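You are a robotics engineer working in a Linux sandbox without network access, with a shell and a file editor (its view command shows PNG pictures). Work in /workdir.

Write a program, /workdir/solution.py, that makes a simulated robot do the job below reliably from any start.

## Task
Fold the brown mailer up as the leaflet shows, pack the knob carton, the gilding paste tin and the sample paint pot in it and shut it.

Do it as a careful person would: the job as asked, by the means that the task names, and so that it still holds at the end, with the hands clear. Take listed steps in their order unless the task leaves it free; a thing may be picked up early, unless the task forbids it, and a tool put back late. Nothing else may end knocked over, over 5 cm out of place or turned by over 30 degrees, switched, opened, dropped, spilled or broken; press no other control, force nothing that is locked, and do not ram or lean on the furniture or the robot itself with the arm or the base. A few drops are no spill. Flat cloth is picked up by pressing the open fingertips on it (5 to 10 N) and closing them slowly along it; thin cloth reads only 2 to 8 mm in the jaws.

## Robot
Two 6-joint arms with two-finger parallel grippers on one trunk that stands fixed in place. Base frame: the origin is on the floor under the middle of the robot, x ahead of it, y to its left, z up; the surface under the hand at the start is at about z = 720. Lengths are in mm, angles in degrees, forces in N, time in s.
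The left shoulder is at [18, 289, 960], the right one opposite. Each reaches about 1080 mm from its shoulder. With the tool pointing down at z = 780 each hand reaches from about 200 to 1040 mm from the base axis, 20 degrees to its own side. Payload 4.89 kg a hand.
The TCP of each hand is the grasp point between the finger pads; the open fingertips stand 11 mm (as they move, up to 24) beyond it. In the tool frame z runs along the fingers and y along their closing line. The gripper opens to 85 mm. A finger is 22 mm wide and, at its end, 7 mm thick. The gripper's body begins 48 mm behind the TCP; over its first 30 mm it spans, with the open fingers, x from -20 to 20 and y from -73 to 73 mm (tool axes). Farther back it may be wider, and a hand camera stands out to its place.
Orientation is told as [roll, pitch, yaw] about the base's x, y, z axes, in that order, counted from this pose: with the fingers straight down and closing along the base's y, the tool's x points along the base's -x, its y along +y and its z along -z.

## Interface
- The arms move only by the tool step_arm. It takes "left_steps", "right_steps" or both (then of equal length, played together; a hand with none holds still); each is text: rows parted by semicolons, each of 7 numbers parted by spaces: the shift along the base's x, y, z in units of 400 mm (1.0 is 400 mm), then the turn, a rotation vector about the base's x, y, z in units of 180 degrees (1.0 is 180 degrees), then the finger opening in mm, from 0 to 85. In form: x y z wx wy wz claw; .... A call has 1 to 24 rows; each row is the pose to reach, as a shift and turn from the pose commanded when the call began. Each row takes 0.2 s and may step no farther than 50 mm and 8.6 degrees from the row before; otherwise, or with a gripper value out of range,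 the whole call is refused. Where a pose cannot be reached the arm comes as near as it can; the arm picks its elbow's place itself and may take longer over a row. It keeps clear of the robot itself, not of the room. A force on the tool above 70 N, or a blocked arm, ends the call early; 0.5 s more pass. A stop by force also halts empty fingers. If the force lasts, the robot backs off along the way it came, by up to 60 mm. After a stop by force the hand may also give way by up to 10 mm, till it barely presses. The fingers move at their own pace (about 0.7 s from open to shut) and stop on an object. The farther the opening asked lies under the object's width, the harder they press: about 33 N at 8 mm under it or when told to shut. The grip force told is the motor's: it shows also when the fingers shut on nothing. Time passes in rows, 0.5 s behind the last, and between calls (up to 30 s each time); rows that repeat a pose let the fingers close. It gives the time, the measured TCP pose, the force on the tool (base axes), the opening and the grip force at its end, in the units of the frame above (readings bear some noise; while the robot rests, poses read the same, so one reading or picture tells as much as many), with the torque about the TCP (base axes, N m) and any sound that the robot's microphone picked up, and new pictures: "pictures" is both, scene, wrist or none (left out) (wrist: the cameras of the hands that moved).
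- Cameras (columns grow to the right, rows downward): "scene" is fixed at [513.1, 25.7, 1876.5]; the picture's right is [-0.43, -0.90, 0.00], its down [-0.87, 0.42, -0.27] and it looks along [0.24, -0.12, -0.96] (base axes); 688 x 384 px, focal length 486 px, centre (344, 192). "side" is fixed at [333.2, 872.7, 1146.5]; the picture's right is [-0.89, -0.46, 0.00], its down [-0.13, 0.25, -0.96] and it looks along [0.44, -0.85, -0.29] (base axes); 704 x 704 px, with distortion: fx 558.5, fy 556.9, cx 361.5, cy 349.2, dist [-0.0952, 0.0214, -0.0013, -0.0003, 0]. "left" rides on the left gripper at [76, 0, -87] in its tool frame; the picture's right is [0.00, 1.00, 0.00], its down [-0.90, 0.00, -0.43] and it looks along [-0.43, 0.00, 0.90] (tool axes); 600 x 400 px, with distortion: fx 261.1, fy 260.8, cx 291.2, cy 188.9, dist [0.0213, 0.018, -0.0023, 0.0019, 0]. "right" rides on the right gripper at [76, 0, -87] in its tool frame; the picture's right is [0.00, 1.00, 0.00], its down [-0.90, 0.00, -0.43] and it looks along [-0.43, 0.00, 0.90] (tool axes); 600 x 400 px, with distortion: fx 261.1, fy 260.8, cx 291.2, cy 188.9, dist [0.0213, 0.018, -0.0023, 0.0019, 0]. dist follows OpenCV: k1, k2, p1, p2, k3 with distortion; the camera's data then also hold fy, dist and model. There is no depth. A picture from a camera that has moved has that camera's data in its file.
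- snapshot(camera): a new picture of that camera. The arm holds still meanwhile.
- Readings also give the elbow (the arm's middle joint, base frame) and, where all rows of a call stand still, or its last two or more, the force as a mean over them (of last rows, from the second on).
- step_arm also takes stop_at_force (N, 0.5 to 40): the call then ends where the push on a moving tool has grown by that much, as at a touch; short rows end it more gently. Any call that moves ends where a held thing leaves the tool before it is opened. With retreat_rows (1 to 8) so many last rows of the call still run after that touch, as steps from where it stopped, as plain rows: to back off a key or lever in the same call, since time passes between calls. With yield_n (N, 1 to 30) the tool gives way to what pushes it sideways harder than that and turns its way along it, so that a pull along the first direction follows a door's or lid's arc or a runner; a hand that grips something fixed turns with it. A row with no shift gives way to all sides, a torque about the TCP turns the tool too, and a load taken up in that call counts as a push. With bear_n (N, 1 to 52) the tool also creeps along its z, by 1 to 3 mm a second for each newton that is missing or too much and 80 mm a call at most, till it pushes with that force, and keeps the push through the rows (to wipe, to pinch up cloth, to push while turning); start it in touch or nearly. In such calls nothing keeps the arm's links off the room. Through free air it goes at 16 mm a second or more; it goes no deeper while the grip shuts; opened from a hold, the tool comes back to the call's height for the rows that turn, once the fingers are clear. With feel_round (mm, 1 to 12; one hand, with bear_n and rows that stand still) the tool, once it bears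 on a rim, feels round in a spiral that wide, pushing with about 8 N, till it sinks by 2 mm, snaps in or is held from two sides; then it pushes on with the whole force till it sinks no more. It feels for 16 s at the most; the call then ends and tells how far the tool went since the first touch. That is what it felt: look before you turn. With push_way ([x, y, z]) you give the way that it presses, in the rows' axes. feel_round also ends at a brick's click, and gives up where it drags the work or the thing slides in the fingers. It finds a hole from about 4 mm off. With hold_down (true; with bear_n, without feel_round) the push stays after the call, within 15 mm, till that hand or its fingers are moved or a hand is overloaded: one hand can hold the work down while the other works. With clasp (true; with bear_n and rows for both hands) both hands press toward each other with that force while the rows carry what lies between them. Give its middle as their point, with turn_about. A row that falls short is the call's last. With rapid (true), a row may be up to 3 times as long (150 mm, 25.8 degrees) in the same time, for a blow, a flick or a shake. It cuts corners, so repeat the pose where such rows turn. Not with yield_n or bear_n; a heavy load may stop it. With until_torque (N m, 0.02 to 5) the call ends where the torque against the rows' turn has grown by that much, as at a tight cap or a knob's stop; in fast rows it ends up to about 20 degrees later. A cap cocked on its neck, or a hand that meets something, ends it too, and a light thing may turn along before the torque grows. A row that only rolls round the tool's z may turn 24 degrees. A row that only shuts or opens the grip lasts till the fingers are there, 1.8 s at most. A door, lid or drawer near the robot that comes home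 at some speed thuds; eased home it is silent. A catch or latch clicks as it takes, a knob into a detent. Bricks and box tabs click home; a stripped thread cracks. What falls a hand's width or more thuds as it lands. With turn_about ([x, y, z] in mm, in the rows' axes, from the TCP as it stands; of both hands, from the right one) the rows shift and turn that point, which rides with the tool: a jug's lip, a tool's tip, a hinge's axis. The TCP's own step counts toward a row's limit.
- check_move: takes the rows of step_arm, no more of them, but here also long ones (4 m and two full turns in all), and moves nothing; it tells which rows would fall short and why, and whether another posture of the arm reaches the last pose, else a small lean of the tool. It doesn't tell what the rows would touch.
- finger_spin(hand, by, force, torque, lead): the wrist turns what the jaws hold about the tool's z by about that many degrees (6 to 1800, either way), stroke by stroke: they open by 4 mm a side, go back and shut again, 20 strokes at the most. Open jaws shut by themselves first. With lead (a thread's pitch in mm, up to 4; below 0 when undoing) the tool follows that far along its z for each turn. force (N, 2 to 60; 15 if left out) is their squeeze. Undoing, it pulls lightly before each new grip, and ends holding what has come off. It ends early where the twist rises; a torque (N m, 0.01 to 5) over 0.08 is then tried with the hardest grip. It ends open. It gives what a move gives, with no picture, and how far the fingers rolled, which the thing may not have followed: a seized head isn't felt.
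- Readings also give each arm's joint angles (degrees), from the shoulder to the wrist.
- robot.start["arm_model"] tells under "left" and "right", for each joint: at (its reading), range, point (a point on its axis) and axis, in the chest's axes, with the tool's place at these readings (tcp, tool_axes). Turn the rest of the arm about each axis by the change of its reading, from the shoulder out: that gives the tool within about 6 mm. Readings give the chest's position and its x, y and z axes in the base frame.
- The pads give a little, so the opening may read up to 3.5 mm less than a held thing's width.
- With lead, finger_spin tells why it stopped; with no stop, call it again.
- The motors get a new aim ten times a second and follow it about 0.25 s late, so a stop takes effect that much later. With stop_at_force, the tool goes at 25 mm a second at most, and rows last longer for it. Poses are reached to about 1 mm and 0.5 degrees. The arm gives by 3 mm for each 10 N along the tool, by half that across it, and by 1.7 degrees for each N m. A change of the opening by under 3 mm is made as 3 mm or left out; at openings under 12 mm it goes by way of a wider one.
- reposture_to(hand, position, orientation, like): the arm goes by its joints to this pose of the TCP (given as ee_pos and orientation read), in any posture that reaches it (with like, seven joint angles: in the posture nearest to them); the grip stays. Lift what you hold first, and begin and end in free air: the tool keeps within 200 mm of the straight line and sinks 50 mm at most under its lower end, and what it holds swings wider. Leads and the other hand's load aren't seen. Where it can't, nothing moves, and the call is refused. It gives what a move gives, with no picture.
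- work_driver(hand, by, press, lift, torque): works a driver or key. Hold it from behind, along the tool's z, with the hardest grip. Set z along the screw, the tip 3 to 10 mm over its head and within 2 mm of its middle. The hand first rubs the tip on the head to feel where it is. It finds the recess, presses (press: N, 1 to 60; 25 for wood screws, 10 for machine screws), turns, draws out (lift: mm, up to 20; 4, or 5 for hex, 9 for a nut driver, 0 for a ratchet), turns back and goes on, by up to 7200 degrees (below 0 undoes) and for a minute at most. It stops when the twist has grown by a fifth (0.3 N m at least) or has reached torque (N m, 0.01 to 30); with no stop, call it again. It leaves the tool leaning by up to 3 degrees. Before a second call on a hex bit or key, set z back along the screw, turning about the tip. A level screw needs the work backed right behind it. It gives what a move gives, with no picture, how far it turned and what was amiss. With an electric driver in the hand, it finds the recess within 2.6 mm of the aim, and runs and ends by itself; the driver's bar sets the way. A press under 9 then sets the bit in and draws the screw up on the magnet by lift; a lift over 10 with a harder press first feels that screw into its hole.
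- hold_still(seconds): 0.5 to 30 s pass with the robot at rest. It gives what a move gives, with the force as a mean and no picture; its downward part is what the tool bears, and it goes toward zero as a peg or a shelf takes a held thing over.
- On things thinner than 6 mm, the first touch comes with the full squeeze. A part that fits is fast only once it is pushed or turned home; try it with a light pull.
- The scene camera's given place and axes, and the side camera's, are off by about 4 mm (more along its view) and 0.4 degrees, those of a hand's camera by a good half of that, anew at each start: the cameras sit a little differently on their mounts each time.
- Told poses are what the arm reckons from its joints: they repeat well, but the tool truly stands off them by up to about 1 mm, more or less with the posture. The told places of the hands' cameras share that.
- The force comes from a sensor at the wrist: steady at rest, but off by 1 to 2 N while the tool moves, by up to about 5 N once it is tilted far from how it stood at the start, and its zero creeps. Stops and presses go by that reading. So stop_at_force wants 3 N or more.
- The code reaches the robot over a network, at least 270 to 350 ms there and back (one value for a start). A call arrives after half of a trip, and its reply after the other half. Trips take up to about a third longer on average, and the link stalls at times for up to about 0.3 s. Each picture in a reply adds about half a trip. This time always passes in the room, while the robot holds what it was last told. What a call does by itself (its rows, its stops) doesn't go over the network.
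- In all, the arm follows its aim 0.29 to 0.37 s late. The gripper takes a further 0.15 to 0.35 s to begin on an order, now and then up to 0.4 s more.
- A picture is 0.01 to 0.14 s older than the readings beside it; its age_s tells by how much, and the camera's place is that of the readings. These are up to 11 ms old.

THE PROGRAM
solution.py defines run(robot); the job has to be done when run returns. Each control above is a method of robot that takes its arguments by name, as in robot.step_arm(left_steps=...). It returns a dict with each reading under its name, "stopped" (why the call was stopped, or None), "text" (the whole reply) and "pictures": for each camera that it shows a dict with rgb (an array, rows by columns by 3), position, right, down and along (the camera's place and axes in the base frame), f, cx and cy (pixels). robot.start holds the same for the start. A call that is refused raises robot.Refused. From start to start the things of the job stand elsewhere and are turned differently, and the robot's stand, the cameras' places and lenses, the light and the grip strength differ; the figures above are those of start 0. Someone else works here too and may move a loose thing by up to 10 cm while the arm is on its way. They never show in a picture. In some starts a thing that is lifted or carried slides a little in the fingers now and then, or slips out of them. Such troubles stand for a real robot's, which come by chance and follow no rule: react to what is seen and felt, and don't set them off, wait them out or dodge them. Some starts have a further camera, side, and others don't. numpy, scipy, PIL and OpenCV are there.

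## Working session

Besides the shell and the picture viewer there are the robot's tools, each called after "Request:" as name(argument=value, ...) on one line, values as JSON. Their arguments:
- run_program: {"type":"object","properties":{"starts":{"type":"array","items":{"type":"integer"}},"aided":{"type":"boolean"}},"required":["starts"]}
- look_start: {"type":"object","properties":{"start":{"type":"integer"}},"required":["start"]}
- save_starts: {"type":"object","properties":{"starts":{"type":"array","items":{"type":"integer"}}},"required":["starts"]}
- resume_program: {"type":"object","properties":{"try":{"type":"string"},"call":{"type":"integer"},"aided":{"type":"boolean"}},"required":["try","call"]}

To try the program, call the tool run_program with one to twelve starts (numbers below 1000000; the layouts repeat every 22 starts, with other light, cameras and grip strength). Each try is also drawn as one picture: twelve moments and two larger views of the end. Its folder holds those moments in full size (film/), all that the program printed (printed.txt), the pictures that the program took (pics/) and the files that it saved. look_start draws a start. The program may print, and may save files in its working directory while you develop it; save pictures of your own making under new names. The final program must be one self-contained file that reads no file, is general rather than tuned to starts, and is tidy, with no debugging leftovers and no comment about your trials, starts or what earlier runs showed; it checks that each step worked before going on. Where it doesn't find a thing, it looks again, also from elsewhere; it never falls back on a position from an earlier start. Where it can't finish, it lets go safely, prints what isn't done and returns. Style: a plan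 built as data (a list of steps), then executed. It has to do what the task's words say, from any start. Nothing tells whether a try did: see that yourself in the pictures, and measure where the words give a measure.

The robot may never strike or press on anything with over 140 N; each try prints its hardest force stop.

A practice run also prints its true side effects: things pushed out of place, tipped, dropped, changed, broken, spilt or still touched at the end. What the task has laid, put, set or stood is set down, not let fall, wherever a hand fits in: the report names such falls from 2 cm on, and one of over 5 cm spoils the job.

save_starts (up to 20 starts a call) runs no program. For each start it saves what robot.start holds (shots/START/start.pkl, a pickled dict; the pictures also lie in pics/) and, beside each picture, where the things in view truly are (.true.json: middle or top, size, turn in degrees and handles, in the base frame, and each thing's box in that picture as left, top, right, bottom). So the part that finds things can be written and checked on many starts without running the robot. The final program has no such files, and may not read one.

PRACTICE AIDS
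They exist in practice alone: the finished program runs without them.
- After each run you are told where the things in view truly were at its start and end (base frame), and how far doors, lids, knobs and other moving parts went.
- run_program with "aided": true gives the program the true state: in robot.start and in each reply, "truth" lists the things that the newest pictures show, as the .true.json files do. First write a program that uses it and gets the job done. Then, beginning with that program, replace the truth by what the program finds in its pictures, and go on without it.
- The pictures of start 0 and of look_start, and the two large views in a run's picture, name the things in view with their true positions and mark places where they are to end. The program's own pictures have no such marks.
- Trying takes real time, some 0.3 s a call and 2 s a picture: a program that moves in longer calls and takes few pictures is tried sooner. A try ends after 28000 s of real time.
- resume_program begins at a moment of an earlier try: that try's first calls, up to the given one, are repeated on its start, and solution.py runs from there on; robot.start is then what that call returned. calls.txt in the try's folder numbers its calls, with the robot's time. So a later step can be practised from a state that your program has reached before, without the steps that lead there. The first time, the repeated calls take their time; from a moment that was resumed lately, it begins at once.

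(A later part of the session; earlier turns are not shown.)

View /workdir/tmp/m.png

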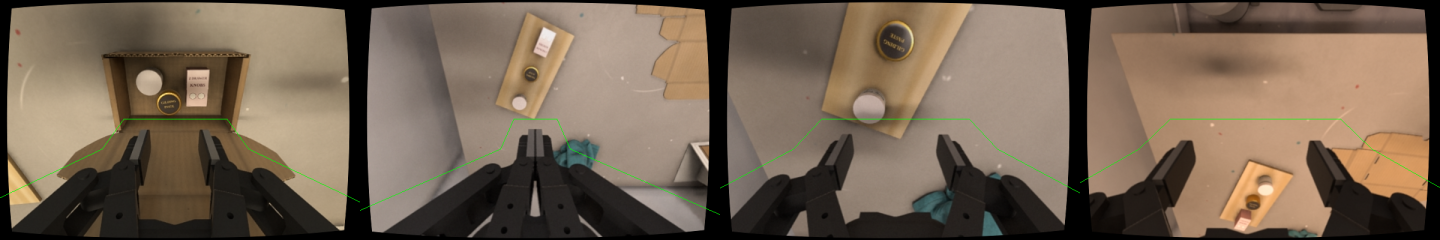

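```bash
cd /workdir && wc -l src/* && cat src/a_model.py src/b_vision.py
```

```text
  154 src/a_model.py
  233 src/b_vision.py
  177 src/c_arms.py
   63 src/d_job.py
  100 src/e_place.py
  207 src/f_fold.py
   69 src/p_plan.py
 1003 total
"""Fold the brown mailer as its leaflet shows, pack the three goods in it and shut it.

Lengths are in mm, angles in degrees, forces in N. Most places are told in the mailer's own
frame: u runs across it (to the robot's right once it lies square), v towards the lid, z up
from the table. A side is -1 (left) or +1 (right).
"""
from collections import namedtuple
from functools import partial

import cv2
import numpy as np
from scipy.ndimage import map_coordinates, uniform_filter1d
from scipy.spatial.transform import Rotation

TABLE = 720.0
UP = np.array([0.0, 0.0, 1.0])
LEFT, RIGHT = -1, 1
HAND = {LEFT: "left", RIGHT: "right"}


class Setback(Exception):
    """A step did not go as it should."""


def require(condition, complaint):
    if not condition:
        raise Setback(complaint)


# ---------------------------------------------------------------- geometry

def sind(angle):
    return np.sin(np.radians(angle))


def cosd(angle):
    return np.cos(np.radians(angle))


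def unit(vector):
    return np.asarray(vector, float) / np.linalg.norm(vector)


def heading(azimuth):
    return np.array([cosd(azimuth), sind(azimuth), 0.0])


def wrap(angle, period=360):
    return (angle + period / 2) % period - period / 2


def turn(axis, angle):
    return cv2.Rodrigues(unit(axis) * np.radians(angle))[0]


# ---------------------------------------------------------------- the mailer

CARD = 3.0
Panel = namedtuple("Panel", "parent hinge azimuth outline")


def mirrored(outline):
    return [(-u, v) for u, v in reversed(outline)]


def symmetric(outline):
    return outline + mirrored(outline)


def cut_blank():
    """The panels of the flat blank: each with a point on its crease and the way it points."""
    panels = {
        "base": Panel(None, (0, 0), 0, symmetric([(93.3, -56.5), (93.3, 56.5)])),
        "front wall": Panel("base", (0, -56.5), -90, symmetric([(90, -114), (90, -56.5)])),
        "back wall": Panel("base", (0, 56.5), 90, symmetric([(90, 56.5), (90, 114.7)])),
        "lid": Panel("back wall", (0, 114.7), 90, symmetric([(81.7, 114.7), (81.7, 224.4)])),
        "tuck": Panel("lid", (0, 224.4), 90,
                      symmetric([(76.5, 224.4), (76.5, 260), (72, 270.6), (61.5, 275)])),
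    }
    ear = [(90, 59.5), (139, 59.5), (141, 61.5), (141, 97.5), (117, 110.5), (90, 112)]
    right_half = [
        ("front ear", "front wall", 90, [(u, -v) for u, v in reversed(ear)]),
        ("back ear", "back wall", 90, ear),
        ("outer wall", "base", 93.3, [(93.3, -58), (151.3, -58), (151.3, 58), (93.3, 58)]),
        ("wall top", "outer wall", 151.3, [(151.3, -54), (158, -54), (158, 54), (151.3, 54)]),
        ("inner wall", "wall top", 158, [(158, -54), (213.5, -51), (213.5, 51), (158, 54)]),
        ("wing", "lid", 81.7, [(81.7, 116), (100, 123), (115, 138), (127, 158), (130, 170),
                               (130, 199), (88, 214), (81.7, 220)]),
    ]
    for side, hand in HAND.items():
        for name, parent, crease, outline in right_half:
            panels[f"{hand} {name}"] = Panel(
                parent if parent in panels else f"{hand} {parent}", (side * crease, 0),
                90 - 90 * side, outline if side > 0 else mirrored(outline))
    return panels


def rim_points(outline, spacing=5.0):
    """Points along an anticlockwise outline, each with the outward direction there."""
    points, normals = [], []
    for start, end in zip(outline, outline[1:] + outline[:1]):
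        edge = np.subtract(end, start)
        count = max(1, round(np.linalg.norm(edge) / spacing))
        points += [start + edge * (k + 0.5) / count for k in range(count)]
        normals += [unit([edge[1], -edge[0]])] * count
    return np.array(points), np.array(normals)


PANELS = cut_blank()
RIMS = {name: rim_points(panel.outline) for name, panel in PANELS.items()}


class Mailer:
    """Where the mailer lies, and how far each crease is folded."""

    def __init__(self, x, y, yaw, folds=None):
        self.origin = np.array([x, y, TABLE])
        self.yaw = wrap(yaw)
        self.axes = turn(UP, yaw)
        self.folds = dict.fromkeys(list(PANELS)[1:], 0.0) | (folds or {})

    def changed(self, shift=(0, 0), spin=0, folds=None):
        return Mailer(*(self.origin[:2] + shift), self.yaw + spin, self.folds | (folds or {}))

    def point(self, u, v, z=0):
        return self.origin + self.axes @ (u, v, z)

    def local(self, point):
        return (point - self.origin) @ self.axes

    def placements(self):
        """For each panel, the rotation and shift that take its flat middle plane to the room."""
        placed = {"base": (self.axes, self.origin + UP * CARD / 2)}
        for name, angle in self.folds.items():
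            panel = PANELS[name]
            axes, shift = placed[panel.parent]
            fold = turn(heading(panel.azimuth - 90), angle)
            hinge = np.array([*panel.hinge, 0])
            placed[name] = (axes @ fold, shift + axes @ (hinge - fold @ hinge))
        return placed

    def faces(self):
        """The corners of each panel, on both of its faces."""
        return [np.vstack([np.array(PANELS[name].outline) @ axes[:, :2].T + shift + axes[:, 2] * z
                           for z in (-CARD / 2, CARD / 2)])
                for name, (axes, shift) in self.placements().items()]

    def rims(self):
        """Rim points of all panels, with the outward direction and the panel's normal."""
        parts = [(RIMS[name][0] @ axes[:, :2].T + shift, RIMS[name][1] @ axes[:, :2].T,
                  np.tile(axes[:, 2], (len(RIMS[name][0]), 1)))
                 for name, (axes, shift) in self.placements().items()]
        return [np.vstack(part) for part in zip(*parts)]


# ---------------------------------------------------------------- seeing the mailer

CARD_WARMTH = 0.33  # log(red / blue) of the card, over that of the grey table
BENCH = ((400, 900), (-650, 420))  # the part of the table that is searched, in x and y


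def finger_mask(opening):
    """The part of a hand camera's picture that the fingers take up."""
    right = [(36 + 1.25 * opening, 198), (58 + 1.6 * opening, 248), (320, 362 - 0.5 * opening),
             (320, 420)]
    return np.int32(symmetric(right)) + (292, 0)


class View:
    """One picture, freed of distortion, with its colours judged against the table's."""

    def __init__(self, picture, opening=None):
        self.lens = np.array([[picture["f"], 0, picture["cx"]],
                              [0, picture.get("fy", picture["f"]), picture["cy"]], [0, 0, 1]])
        self.told_position = np.array(picture["position"], float)
        self.told_axes = np.array([picture[key] for key in ("right", "down", "along")], float)
        self.remount(np.zeros(6))
        distortion = np.array(picture.get("dist", [0] * 5), float)
        rgb = np.asarray(picture["rgb"], np.float32)
        self.rgb = cv2.undistort(rgb, self.lens, distortion)
        clear = cv2.undistort(np.ones(rgb.shape[:2], np.float32), self.lens, distortion)
        if opening is not None:
            cv2.fillPoly(clear, [finger_mask(opening)], 0)
        self.clear = clear > 0.99
        self.colour = np.log(cv2.GaussianBlur(self.rgb, (0, 0), 0.8) + 4)
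        self.colour -= self.table_colour()
        warmth = self.colour[..., 0] - self.colour[..., 2]
        greyish = (warmth > -0.2) & (self.colour.mean(axis=2) > np.log(0.38))
        card = np.clip((warmth - 0.55 * CARD_WARMTH) / 0.1, -1, 1)
        self.card = (card * self.clear * ((card > 0) | greyish)).astype(np.float32)

    def remount(self, error):
        """Correct the camera's told place by a shift and a turn in its own axes."""
        self.position = self.told_position + error[:3] @ self.told_axes
        self.axes = cv2.Rodrigues(np.radians(error[3:]))[0] @ self.told_axes

    def project(self, points):
        seen = (points - self.position) @ self.axes.T @ self.lens.T
        return seen[..., :2] / np.maximum(seen[..., 2:], 1.0)

    def cast(self, points, z):
        """Where the lines of sight through the points meet the level z."""
        rays = points - self.position
        return self.position + rays * (z - self.position[2]) / np.minimum(rays[:, 2:], -20)

    @staticmethod
    def sample(image, pixels):
        """The image between its pixels; zero outside it."""
        where = [pixels[..., 1], pixels[..., 0]]
        if image.ndim == 2:
            return map_coordinates(image, where, order=1, output=np.float32)
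        return np.stack([map_coordinates(image[..., k], where, order=1) for k in range(3)], -1)

    def table_colour(self):
        """The log colour of the table: the least warm of the large, lit areas on the bench."""
        pixels = self.project(grid(*BENCH, 6, TABLE)).reshape(-1, 2)
        colours = self.sample(self.colour, pixels[self.sample(self.clear, pixels) > 0.99])
        require(len(colours) > 100, "the table is not in view")
        light = colours.mean(axis=1)
        colours = colours[light > np.percentile(light, 80) - 0.45]
        warmth = colours[:, 0] - colours[:, 2]
        levels = np.arange(-0.4, 1.2, 0.01)
        votes = (np.abs(warmth - levels[:, None]) < 0.03).sum(axis=1)
        level = levels[np.argmax(votes > 0.45 * votes.max())]
        return np.median(colours[np.abs(warmth - level - 0.03) < 0.06], axis=0)

    def silhouette(self, mailer):
        mask = np.zeros(self.card.shape, np.uint8)
        for corners in mailer.faces():
            pixels = np.clip(self.project(corners), -5000, 5000)
            cv2.fillConvexPoly(mask, cv2.convexHull(np.int32(pixels * 16)), 1, shift=4)
        return mask

    def agreement(self, mailer):
        """Card-coloured pixels that the mailer would cover, less table-coloured ones."""
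        return cv2.mean(self.card * self.silhouette(mailer))[0] * self.card.size

    def outline(self, mailer):
        """The rim points in the picture, moved out by the card's thickness, and their normals."""
        points, outward, normal = mailer.rims()
        pixels = self.project(points)
        across = (self.project(points + np.cross(normal, outward)) - pixels)[:, ::-1] * (1, -1)
        across /= np.linalg.norm(across, axis=1, keepdims=True) + 1e-9
        across *= np.sign(((self.project(points + outward) - pixels) * across).sum(1))[:, None]
        thickness = np.abs(((self.project(points + normal * CARD / 2) - pixels) * across).sum(1))
        return pixels + across * thickness[:, None], across

    def edges(self, mailer, span):
        """Search across the mailer's expected silhouette for the step from card to table.

        Gives the rim points that found one, where, their normals, and how many were tried.
        """
        pixels, across = self.outline(mailer)
        mask = self.silhouette(mailer)
        tried = np.ones(len(pixels), bool)
        for distance in (2.5, 6):
            tried &= self.sample(mask, pixels + across * distance) < 0.3
        for distance in (-4, 4):
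            tried &= np.abs(self.sample(self.card, pixels + across * distance)) > 0.05
        index = np.flatnonzero(tried)
        pixels, across = pixels[index, None], across[index, None]
        offsets = np.arange(-span - 3, span + 3.1, 0.5)
        profile = self.sample(self.card, pixels + across * offsets[:, None])
        profile = uniform_filter1d(profile, 5, axis=1)
        step = np.minimum(profile[:, :-12], 1) - profile[:, 12:]
        sharp = profile[:, 4:-8] - profile[:, 8:-4]
        best = np.argmax(step + 0.5 * sharp - 0.3 * np.abs(offsets[6:-6]) / span, axis=1)
        pixels = pixels + across * offsets[6:-6][best][:, None, None]
        colours = self.sample(self.rgb, pixels + across * np.arange(-4, 4.1, 0.5)[:, None])
        inside, outside = colours[:, :2].mean(1), colours[:, -2:].mean(1)
        share = np.einsum("nkc,nc->nk", colours - outside[:, None], inside - outside)
        share = np.clip(share / (((inside - outside) ** 2).sum(1)[:, None] + 1), 0, 1)
        found = pixels[:, 0] + across[:, 0] * (share[:, 2:-2].sum(1) * 0.5 - 3.25)[:, None]
        good = step[np.arange(len(best)), best] > 1.3
        return index[good], found[good], across[good, 0], len(index)


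def grid(xs, ys, pitch, z):
    x, y = np.meshgrid(np.arange(*xs, pitch), np.arange(*ys, pitch), indexing="ij")
    return np.dstack([x, y, np.full(x.shape, z)])


def search_place(views, mailer, spins, pitch=4):
    """The place and turn in which the mailer best covers what is card-coloured."""
    places = grid((150, 1250), (-800, 700), pitch, TABLE + CARD)
    seen = np.array([view.sample(view.card, view.project(places)) for view in views])
    evidence = (seen.sum(0) / np.maximum((seen != 0).sum(0), 1)).astype(np.float32)
    half, best = 300 // pitch, (-np.inf, None)
    for spin in spins:
        shape = np.zeros((2 * half + 1,) * 2, np.float32)
        for corners in mailer.changed(spin=spin).faces():
            corners = views[0].cast(corners, TABLE + CARD) - mailer.origin
            outline = np.int32((corners[:, 1::-1] / pitch + half) * 16)
            cv2.fillConvexPoly(shape, cv2.convexHull(outline), 1, shift=4)
        template = 2 * shape - cv2.dilate(shape, np.ones((13, 13), np.uint8))
        scores = cv2.matchTemplate(evidence, template, cv2.TM_CCORR)
        row, column = np.unravel_index(scores.argmax(), scores.shape)
        if scores.max() > best[0]:
            shift = places[row + half, column + half] - mailer.origin
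            best = (scores.max(), mailer.changed(shift[:2], spin))
    return best[1]


def search_folds(view, mailer, names):
    """Try each doubtful crease at all angles and keep the one that explains the picture."""
    for name in [*names] * 2:
        trials = [mailer] + [mailer.changed(folds={name: angle}) for angle in range(0, 101, 5)]
        mailer = max(trials, key=lambda trial: view.agreement(trial) + 60 * (trial is mailer))
    return mailer


def fit_mailer(views, mailer, loose=(), mount=None, spans=(14, 8, 4, 2, 2)):
    """Fit the mailer's place and its loose creases to the edges in the views.

    With a mount error given, that is fitted as well. Gives the mailer, the mount error and the
    share of the expected silhouette that was found where the fit puts it.
    """
    def trial(x):
        for view in views if mount is not None else ():
            view.remount(x[-6:])
        return mailer.changed(x[:2], x[2], {name: mailer.folds[name] + change
                                            for name, change in zip(loose, x[3:])})

    def misses(x):
        moved = trial(x)
        return np.concatenate([((view.outline(moved)[0][index] - found) * across).sum(1)
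                               for view, (index, found, across, _) in zip(views, edges)])

    spread = [30, 30, 10] + [4] * len(loose) + ([] if mount is None else [1] * 3 + [0.1] * 3)
    stiffness = 1 / np.array(spread, float) ** 2
    x = np.r_[np.zeros(3 + len(loose)), [] if mount is None else mount]
    for span in spans:
        edges = [view.edges(trial(x), span) for view in views]
        miss = misses(x)
        slopes = np.column_stack([(misses(x + 0.05 * e) - miss) / 0.05 for e in np.eye(len(x))])
        change = np.zeros(len(x))
        for _ in range(6):
            weighted = slopes.T / (1 + ((miss + slopes @ change) / (0.3 * span)) ** 2)
            change = -np.linalg.solve(weighted @ slopes + np.diag(stiffness),
                                      weighted @ miss + stiffness * x)
        x = x + change
    share = (np.abs(misses(x)) < 1.6).sum() / max(sum(edge[3] for edge in edges), 40)
    return trial(x), x[-6:], share



# ---------------------------------------------------------------- seeing the goods

Shape = namedtuple("Shape", "width length height")  # as it lies; a round top has no length
Sighting = namedtuple("Sighting", "score shape place azimuth")


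def top_outline(shape):
    if shape.length is None:
        return [shape.width / 2 * heading(azimuth)[:2] for azimuth in range(0, 360, 6)]
    return symmetric([(shape.length / 2, -shape.width / 2), (shape.length / 2, shape.width / 2)])


def find_top(view, shape, dark, floor, middle, radius, pitch):
    """The best match near middle for a good's top: by its outline, and a little by its tone."""
    half = int(40 / pitch)
    places = grid(*[(c - radius - 40, c + radius + 40) for c in middle[:2]], pitch,
                  TABLE + floor + shape.height)
    pixels = view.project(places)
    colour = view.sample(view.colour, pixels)
    dx, dy = np.gradient(cv2.GaussianBlur(colour, (0, 0), 0.8), axis=(0, 1))
    strength = (dx * dx + dy * dy).sum(2) + 0.05 ** 2
    clear = cv2.erode(view.sample(view.clear, pixels), np.ones((5, 5))) > 0.99
    tone = np.clip((colour[..., 2] - np.log(0.55)) / 0.2, -1, 1) * (-1 if dark else 1)
    features = np.dstack([(dx * dx - dy * dy).sum(2) / strength, 2 * (dx * dy).sum(2) / strength,
                          tone, np.sqrt(strength)]) * clear[..., None]
    points, normals = rim_points(top_outline(shape), pitch)
    best = None
    for azimuth in np.arange(0, 180, 2 * pitch) if shape.length else [0]:
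        axes = turn(UP, azimuth)[:2, :2]
        nx, ny = (normals @ axes.T).T
        template = np.zeros((2 * half + 1, 2 * half + 1, 4), np.float32)
        for channel, scale, weight in ((0, 1, nx * nx - ny * ny), (1, 1, 2 * nx * ny),
                                       (2, 0.8, 0.15), (3, 1, 0.3)):
            cells = np.rint(scale * points @ axes.T / pitch + half).astype(int)
            np.add.at(template, (*cells.T, channel), weight / len(points))
        scores = cv2.matchTemplate(features.astype(np.float32), template, cv2.TM_CCORR)
        row, column = np.unravel_index(scores.argmax(), scores.shape)
        if best is None or scores.max() > best.score:
            place = places[row + half, column + half] - shape.height * UP
            best = Sighting(scores.max(), shape, place, azimuth)
    return best
```

```bash
cd /workdir && cat src/c_arms.py src/d_job.py src/e_place.py
```

```text
# ---------------------------------------------------------------- moving the hands

Pose = namedtuple("Pose", "position axes opening", defaults=(None, None, None))
STAY = Pose()
FINGERS_DOWN = np.diag([-1.0, 1.0, -1.0])
REACH = 23.5  # from the TCP to the shut fingertips


def reach(opening):
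    return np.interp(opening, [0, 15, 30, 45, 60, 70, 85], [REACH, 23.8, 23.1, 21.4, 18.6, 16.1, 11])


def tilted(azimuth, angle, camera):
    """Tool axes: fingers down, the camera on the given side, the wrist then leant to azimuth."""
    x = heading(camera)
    return turn(heading(azimuth + 90), angle) @ np.column_stack([x, np.cross(-UP, x), -UP])


def upright(camera=-90):
    return tilted(0, 0, camera)


def pitched(angle):
    """The turn that leans the wrist towards the front of the mailer."""
    return turn((1, 0, 0), angle)


def aim(point, axes, opening=None, tip=(0, 0, REACH)):
    """The pose that puts a point of the tool, usually the shut fingertips, on the given point."""
    return Pose(np.asarray(point, float) - axes @ tip, axes, opening)


def shifted(pose, shift):
    return pose._replace(position=pose.position + shift)


def lean_and_spin(side, axes):
    """An orientation as a lean and a spin about the vertical that stays in the wrist's range."""
    lean = np.cross(-UP, axes[:, 2])
    lean *= np.arctan2(np.linalg.norm(lean), -axes[2, 2]) / (np.linalg.norm(lean) + 1e-12)
    spun = cv2.Rodrigues(-lean)[0] @ axes @ FINGERS_DOWN
    spin = np.degrees(np.arctan2(spun[1, 0], spun[0, 0]))
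    return np.r_[np.degrees(lean[:2]), wrap(spin - 35 * side) + 35 * side]


def orientation(lean_x, lean_y, spin):
    lean = cv2.Rodrigues(np.radians([lean_x, lean_y, 0.0]))[0]
    return lean @ turn(UP, spin) @ FINGERS_DOWN


class Arms:
    """The two hands. Poses and forces are told in `frame`, a Mailer; speeds in mm a row."""

    def __init__(self, robot, frame):
        self.robot, self.frame, self.reply = robot, frame, robot.start
        self.aims = {side: self.measured(side, min(self.width(side), 85)) for side in HAND}
        self.pushes = {}
        self.clicks = 0

    def reading(self, side, name):
        return np.array(self.reply[f"{HAND[side]}_{name}"], float)

    def measured(self, side, opening):
        axes = Rotation.from_euler("xyz", self.reading(side, "orientation"), degrees=True)
        return Pose(self.reading(side, "ee_pos"), axes.as_matrix() @ FINGERS_DOWN, opening)

    def width(self, side):
        return float(self.reading(side, "gripper_width"))

    def force(self, side):
        return self.reading(side, "contact_force") @ self.frame.axes

    def pose(self, side):
        position, axes, opening = self.aims[side]
        return Pose(self.frame.local(position), self.frame.axes.T @ axes, opening)

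    def lag(self, side):
        return np.linalg.norm(self.reading(side, "ee_pos") - self.aims[side].position)

    def take_stock(self, side):
        """Count further moves from where the hand really is."""
        self.aims[side] = self.measured(side, self.aims[side].opening)

    def rows(self, side, path, speed):
        position, axes, opening = self.aims[side]
        start, rows = np.r_[position, lean_and_spin(side, axes)], []
        for pose in path:
            end = start.copy()
            if pose.position is not None:
                end[:3] = self.frame.point(*pose.position)
            if pose.axes is not None:
                end[3:] = lean_and_spin(side, self.frame.axes @ pose.axes)
            if pose.opening is not None:
                opening = pose.opening
            way = end - start
            angle = np.linalg.norm(way[3:5]) + abs(way[5])
            count = int(np.ceil(max(np.linalg.norm(way[:3]) / speed, angle / 8.4, 1) - 1e-6))
            rows += [Pose(row[:3], orientation(*row[3:]), opening)
                     for row in np.linspace(start, end, count + 1)[1:]]
            start = end
        return rows

    def as_text(self, side, rows):
        position, axes, _ = self.aims[side]
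        numbers = [[*(row.position - position) / 400,
                    *Rotation.from_matrix(row.axes @ axes.T).as_rotvec() / np.pi, row.opening]
                   for row in rows]
        return "; ".join(" ".join(f"{number:.5f}" for number in row) for row in numbers)

    def move(self, paths, speed=40, **options):
        """Lead each hand through its poses. Tells whether a touch that was asked for ended it."""
        rows = {side: self.rows(side, path, speed) for side, path in paths.items()}
        count = max(map(len, rows.values()))
        for first in range(0, count, 24):
            part = {side: (own + own[-1:] * count)[first:min(first + 24, count)]
                    for side, own in rows.items()}
            steps = {f"{HAND[side]}_steps": self.as_text(side, part[side]) for side in part}
            self.reply = self.robot.step_arm(**steps, **options)
            self.clicks += "click" in str(self.reply.get("heard"))
            self.aims.update({side: own[-1] for side, own in part.items()})
            stopped = self.reply["stopped"]
            short = "bear_n" not in options and max(map(self.lag, part)) > 30
            if stopped or short or "bear_n" in options:
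                for side in part:
                    self.take_stock(side)
            if stopped or short:
                require(stopped, "a hand fell short of its way")
                require("stop_at_force" in options, f"a hand was stopped: {stopped}")
                return True
        return False

    def travel(self, paths, speed=40):
        """Move to poses in free air, and make up for what earlier pushes have left over."""
        self.move(paths, speed)
        ends = {side: self.pose(side) for side in paths}
        astray = {side: [ends[side]] for side in paths if self.lag(side) > 2}
        for side in paths:
            if self.lag(side) > 0.9:
                self.take_stock(side)
        if astray:
            self.move(astray, speed)

    def touch(self, side, pose, force=3):
        return self.move({side: [pose]}, 3, stop_at_force=force)

    def grip(self, side, opening):
        self.move({side: [Pose(opening=opening)]})
        return self.width(side)

    def bear(self, side, force, way=-UP):
        """Push on what the hand touches, and keep the push while the other hand works."""
        self.pushes[side] = unit(way)
        self.move({side: [STAY] * 3}, bear_n=force, hold_down=True,
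                  push_way=[float(part) for part in self.frame.axes @ unit(way)])

    def hold_down(self, side, u, v, axes, force, brace=(0, 0), height=70):
        """Pin flat card to the table. The push slants to make up for the give of the arm."""
        spot = np.array([u, v, CARD])
        clearance = 7 + 11 * np.hypot(*axes[:2, 2])
        self.travel({side: [aim(spot - axes[:, 2] * height, axes, 0),
                            aim(spot + clearance * UP, axes)]})
        require(self.touch(side, aim(spot - 5 * UP, axes), 4), "no card under the holding hand")
        self.bear(side, force, np.array([0.02 + 0.1 * side, -0.26, -1]) + (*brace, 0))

    def back_off(self, side, distance=70):
        """End a push, if there is one, and draw the hand back along its fingers."""
        position, axes, _ = self.pose(side)
        position = position - 20 * self.pushes.pop(side, np.zeros(3))
        self.move({side: [Pose(position), Pose(position - distance * axes[:, 2])]}, 20)
        self.take_stock(side)

    def view(self, camera, reply=None):
        """What a camera shows now, or showed in an earlier reply."""
        reply = reply or self.robot.snapshot(camera=camera)
        return View(reply["pictures"][camera], self.reply.get(f"{camera}_gripper_width"))


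# ---------------------------------------------------------------- keeping track

STATION = Mailer(540, 0, -90)  # where both hands work well on the mailer
LOOKOUTS = [(0, -20, 250), (70, -50, 290), (-70, -50, 290)]
GOOD_FIT = 0.7


def parked(side):
    return Pose(np.array([side * 260, -40, 170]), upright(), 0)


class Job:
    """The arms, and what is known of the mailer and of the right hand's camera."""

    def __init__(self, robot):
        self.arms = Arms(robot, STATION)
        self.mailer = STATION
        self.mount = np.zeros(6)
        self.first_pictures = robot.start["pictures"]

    def park(self, *sides):
        """Take the hands up, out to their sides and round the lid to the front."""
        paths = {}
        for side in sides or HAND:
            u, v, z = self.arms.pose(side).position
            paths[side] = [Pose((u, v, max(z, 160))), Pose((side * 260, v, max(z, 160))),
                           parked(side)]
        self.arms.travel(paths)

    def view_from(self, pose):
        self.arms.travel({RIGHT: [pose]})
        view = self.arms.view("right")
        view.remount(self.mount)
        return view

    def explain(self, view, mailer, expected):
        """The state of the mailer that fits the view best, and how well it does."""
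        trials = [search_folds(view, start, expected)
                  for start in (mailer.changed(folds=expected), mailer)]
        mailer = max(trials, key=view.agreement)
        loose = [name for name, angle in mailer.folds.items()
                 if angle > 8 or name in expected or (name == "lid" and angle != 0)]
        mailer, _, share = fit_mailer([view], mailer, loose)
        return share, mailer

    def look(self, expected=None):
        """Measure the mailer afresh; the expected creases may stand at any angle."""
        expected = expected or {}
        self.park()
        for lookout in LOOKOUTS:
            view = self.view_from(Pose(lookout, upright(), 0))
            share, mailer = self.explain(view, self.mailer, expected)
            if share < GOOD_FIT:
                moved = search_place([view], self.mailer.changed(folds=expected), range(-40, 41, 4))
                share, mailer = self.explain(view, moved.changed(folds=self.mailer.folds), expected)
            if share >= GOOD_FIT:
                self.mailer = self.arms.frame = mailer
                break
        self.arms.travel({RIGHT: [parked(RIGHT)]})
        require(share >= GOOD_FIT, "the mailer cannot be made out")
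        return view


# ---------------------------------------------------------------- laying the blank square

PIVOT = (0, 45)  # the middle of the flat blank's weight
# Pairs of edge points, each with the way to push there, that turn the blank anticlockwise.
COUPLES = [(((185, -52.5), 90), ((-185, 52.5), -90)),
           (((76.5, 243), 180), ((-141, -80), 0)),
           (((70, -114), 90), ((-109, 206.5), -70))]


def find_blank(job):
    """Find the flat blank anywhere on the bench, then measure it from above."""
    views = [View(job.first_pictures[name], name != "scene") for name in ("scene", "right", "left")]
    if job.mailer is STATION:
        job.mailer = search_place(views, STATION, range(0, 360, 4))
    job.arms.frame = STATION
    job.arms.travel({LEFT: [shifted(parked(LEFT), (-40, 0, 60))]})
    for offset in ((0, -30, 330), (80, -120, 360), (-60, 40, 360)):
        middle = STATION.local(job.mailer.point(*PIVOT))
        view = job.view_from(Pose(middle + offset, upright(), 0))
        mailer, _, share = fit_mailer([view], job.mailer)
        if share < GOOD_FIT:
            found = search_place([view, job.arms.view("scene")], job.mailer, range(0, 360, 4))
            mailer, _, share = fit_mailer([view], found)
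        if share >= GOOD_FIT:
            job.mailer = mailer
            return
    raise Setback("the blank is not to be seen")


def misplacement(mailer):
    """How far the blank has to be shifted, and turned, to lie at the station."""
    return (STATION.point(*PIVOT) - mailer.point(*PIVOT)) @ STATION.axes, wrap(-90 - mailer.yaw)


def drag_blank(arms, mailer, shift):
    """Pull the blank along under the shut fingertips, which slip a little on it."""
    start = STATION.local(mailer.point(0, 30, CARD)) + 12 * unit(shift)
    arms.travel({RIGHT: [aim(start + 80 * UP, upright(), 0), aim(start + 8 * UP, upright())]})
    require(arms.touch(RIGHT, aim(start - 5 * UP, upright())), "no card under the hand")
    pressed = shifted(arms.pose(RIGHT), -6 * UP)
    arms.move({RIGHT: [pressed, shifted(pressed, shift / 0.8), STAY]}, 20)
    arms.back_off(RIGHT)


def turn_blank(arms, mailer, angle):
    """Turn the blank about its middle, pushing on two cut edges, as far as the hands can."""
    choices = []
    for couple in COUPLES:
        couple = [((np.sign(angle) * u, v), way if angle > 0 else 180 - way)
                  for (u, v), way in couple]
        couple.sort(key=lambda push: -mailer.point(*push[0])[1])
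        x, y, _ = mailer.point(*couple[0][0]) - mailer.point(*couple[1][0])
        skew = np.degrees(np.arctan2(-x, y))
        part = np.clip(skew + angle, -55, 55) - skew
        if abs(skew) <= 55:
            choices.append((abs(angle - part) + 0.01 * max(abs(skew), abs(skew + part)), part, couple))
    _, part, couple = min(choices, key=lambda choice: choice[0])

    def paths(*moments):
        """Each moment: the turn so far, the fingertips' gap to the edges, and their height."""
        poses = {side: [] for side in HAND}
        for side, (spot, way) in zip(HAND, couple):
            camera = way + 180 * round((180 - mailer.yaw - part / 2 - way) / 180)
            for spin, gap, height in moments:
                tip = np.array([*spot, height]) - (11 + gap) * heading(way) - (*PIVOT, 0)
                poses[side].append(aim(turn(UP, spin) @ tip + (*PIVOT, 0), upright(camera + spin), 0))
        return poses

    arms.frame = mailer
    arms.travel(paths((0, 14, 90), (0, 14, 12)))
    require(not arms.move(paths((0, 14, 2)), 3, stop_at_force=5), "something is in the way")
    spins = np.linspace(0, part, int(abs(part) / 4) + 2)
    arms.move(paths((0, 12, 0.3), *[(spin, 1, 0.3) for spin in spins], (part, 1, 0.3)), 14)
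    arms.travel(paths((part, 5, 3), (part, 10, 130)))


def lay_square(job):
    for _ in range(10):
        find_blank(job)
        shift, angle = misplacement(job.mailer)
        if np.linalg.norm(shift) > (40 if abs(angle) > 4 else 20):
            drag_blank(job.arms, job.mailer, shift)
        elif abs(angle) > 4:
            turn_blank(job.arms, job.mailer, angle)
        else:
            job.arms.frame = job.mailer
            return
    raise Setback("the blank does not come square")


def calibrate(job):
    """See the blank from three sides: what does not agree is the error of the camera's mount."""
    views = [job.view_from(pose) for pose in (Pose((0, 10, 300), upright(-90), 0),
                                              Pose((0, 50, 260), upright(90), 0),
                                              Pose((20, 30, 220), upright(0), 0))]
    mailer, mount, share = fit_mailer(views, job.mailer, mount=job.mount)
    require(share >= GOOD_FIT, "the views of the blank do not agree")
    job.mailer, job.arms.frame, job.mount = mailer, mailer, mount
```

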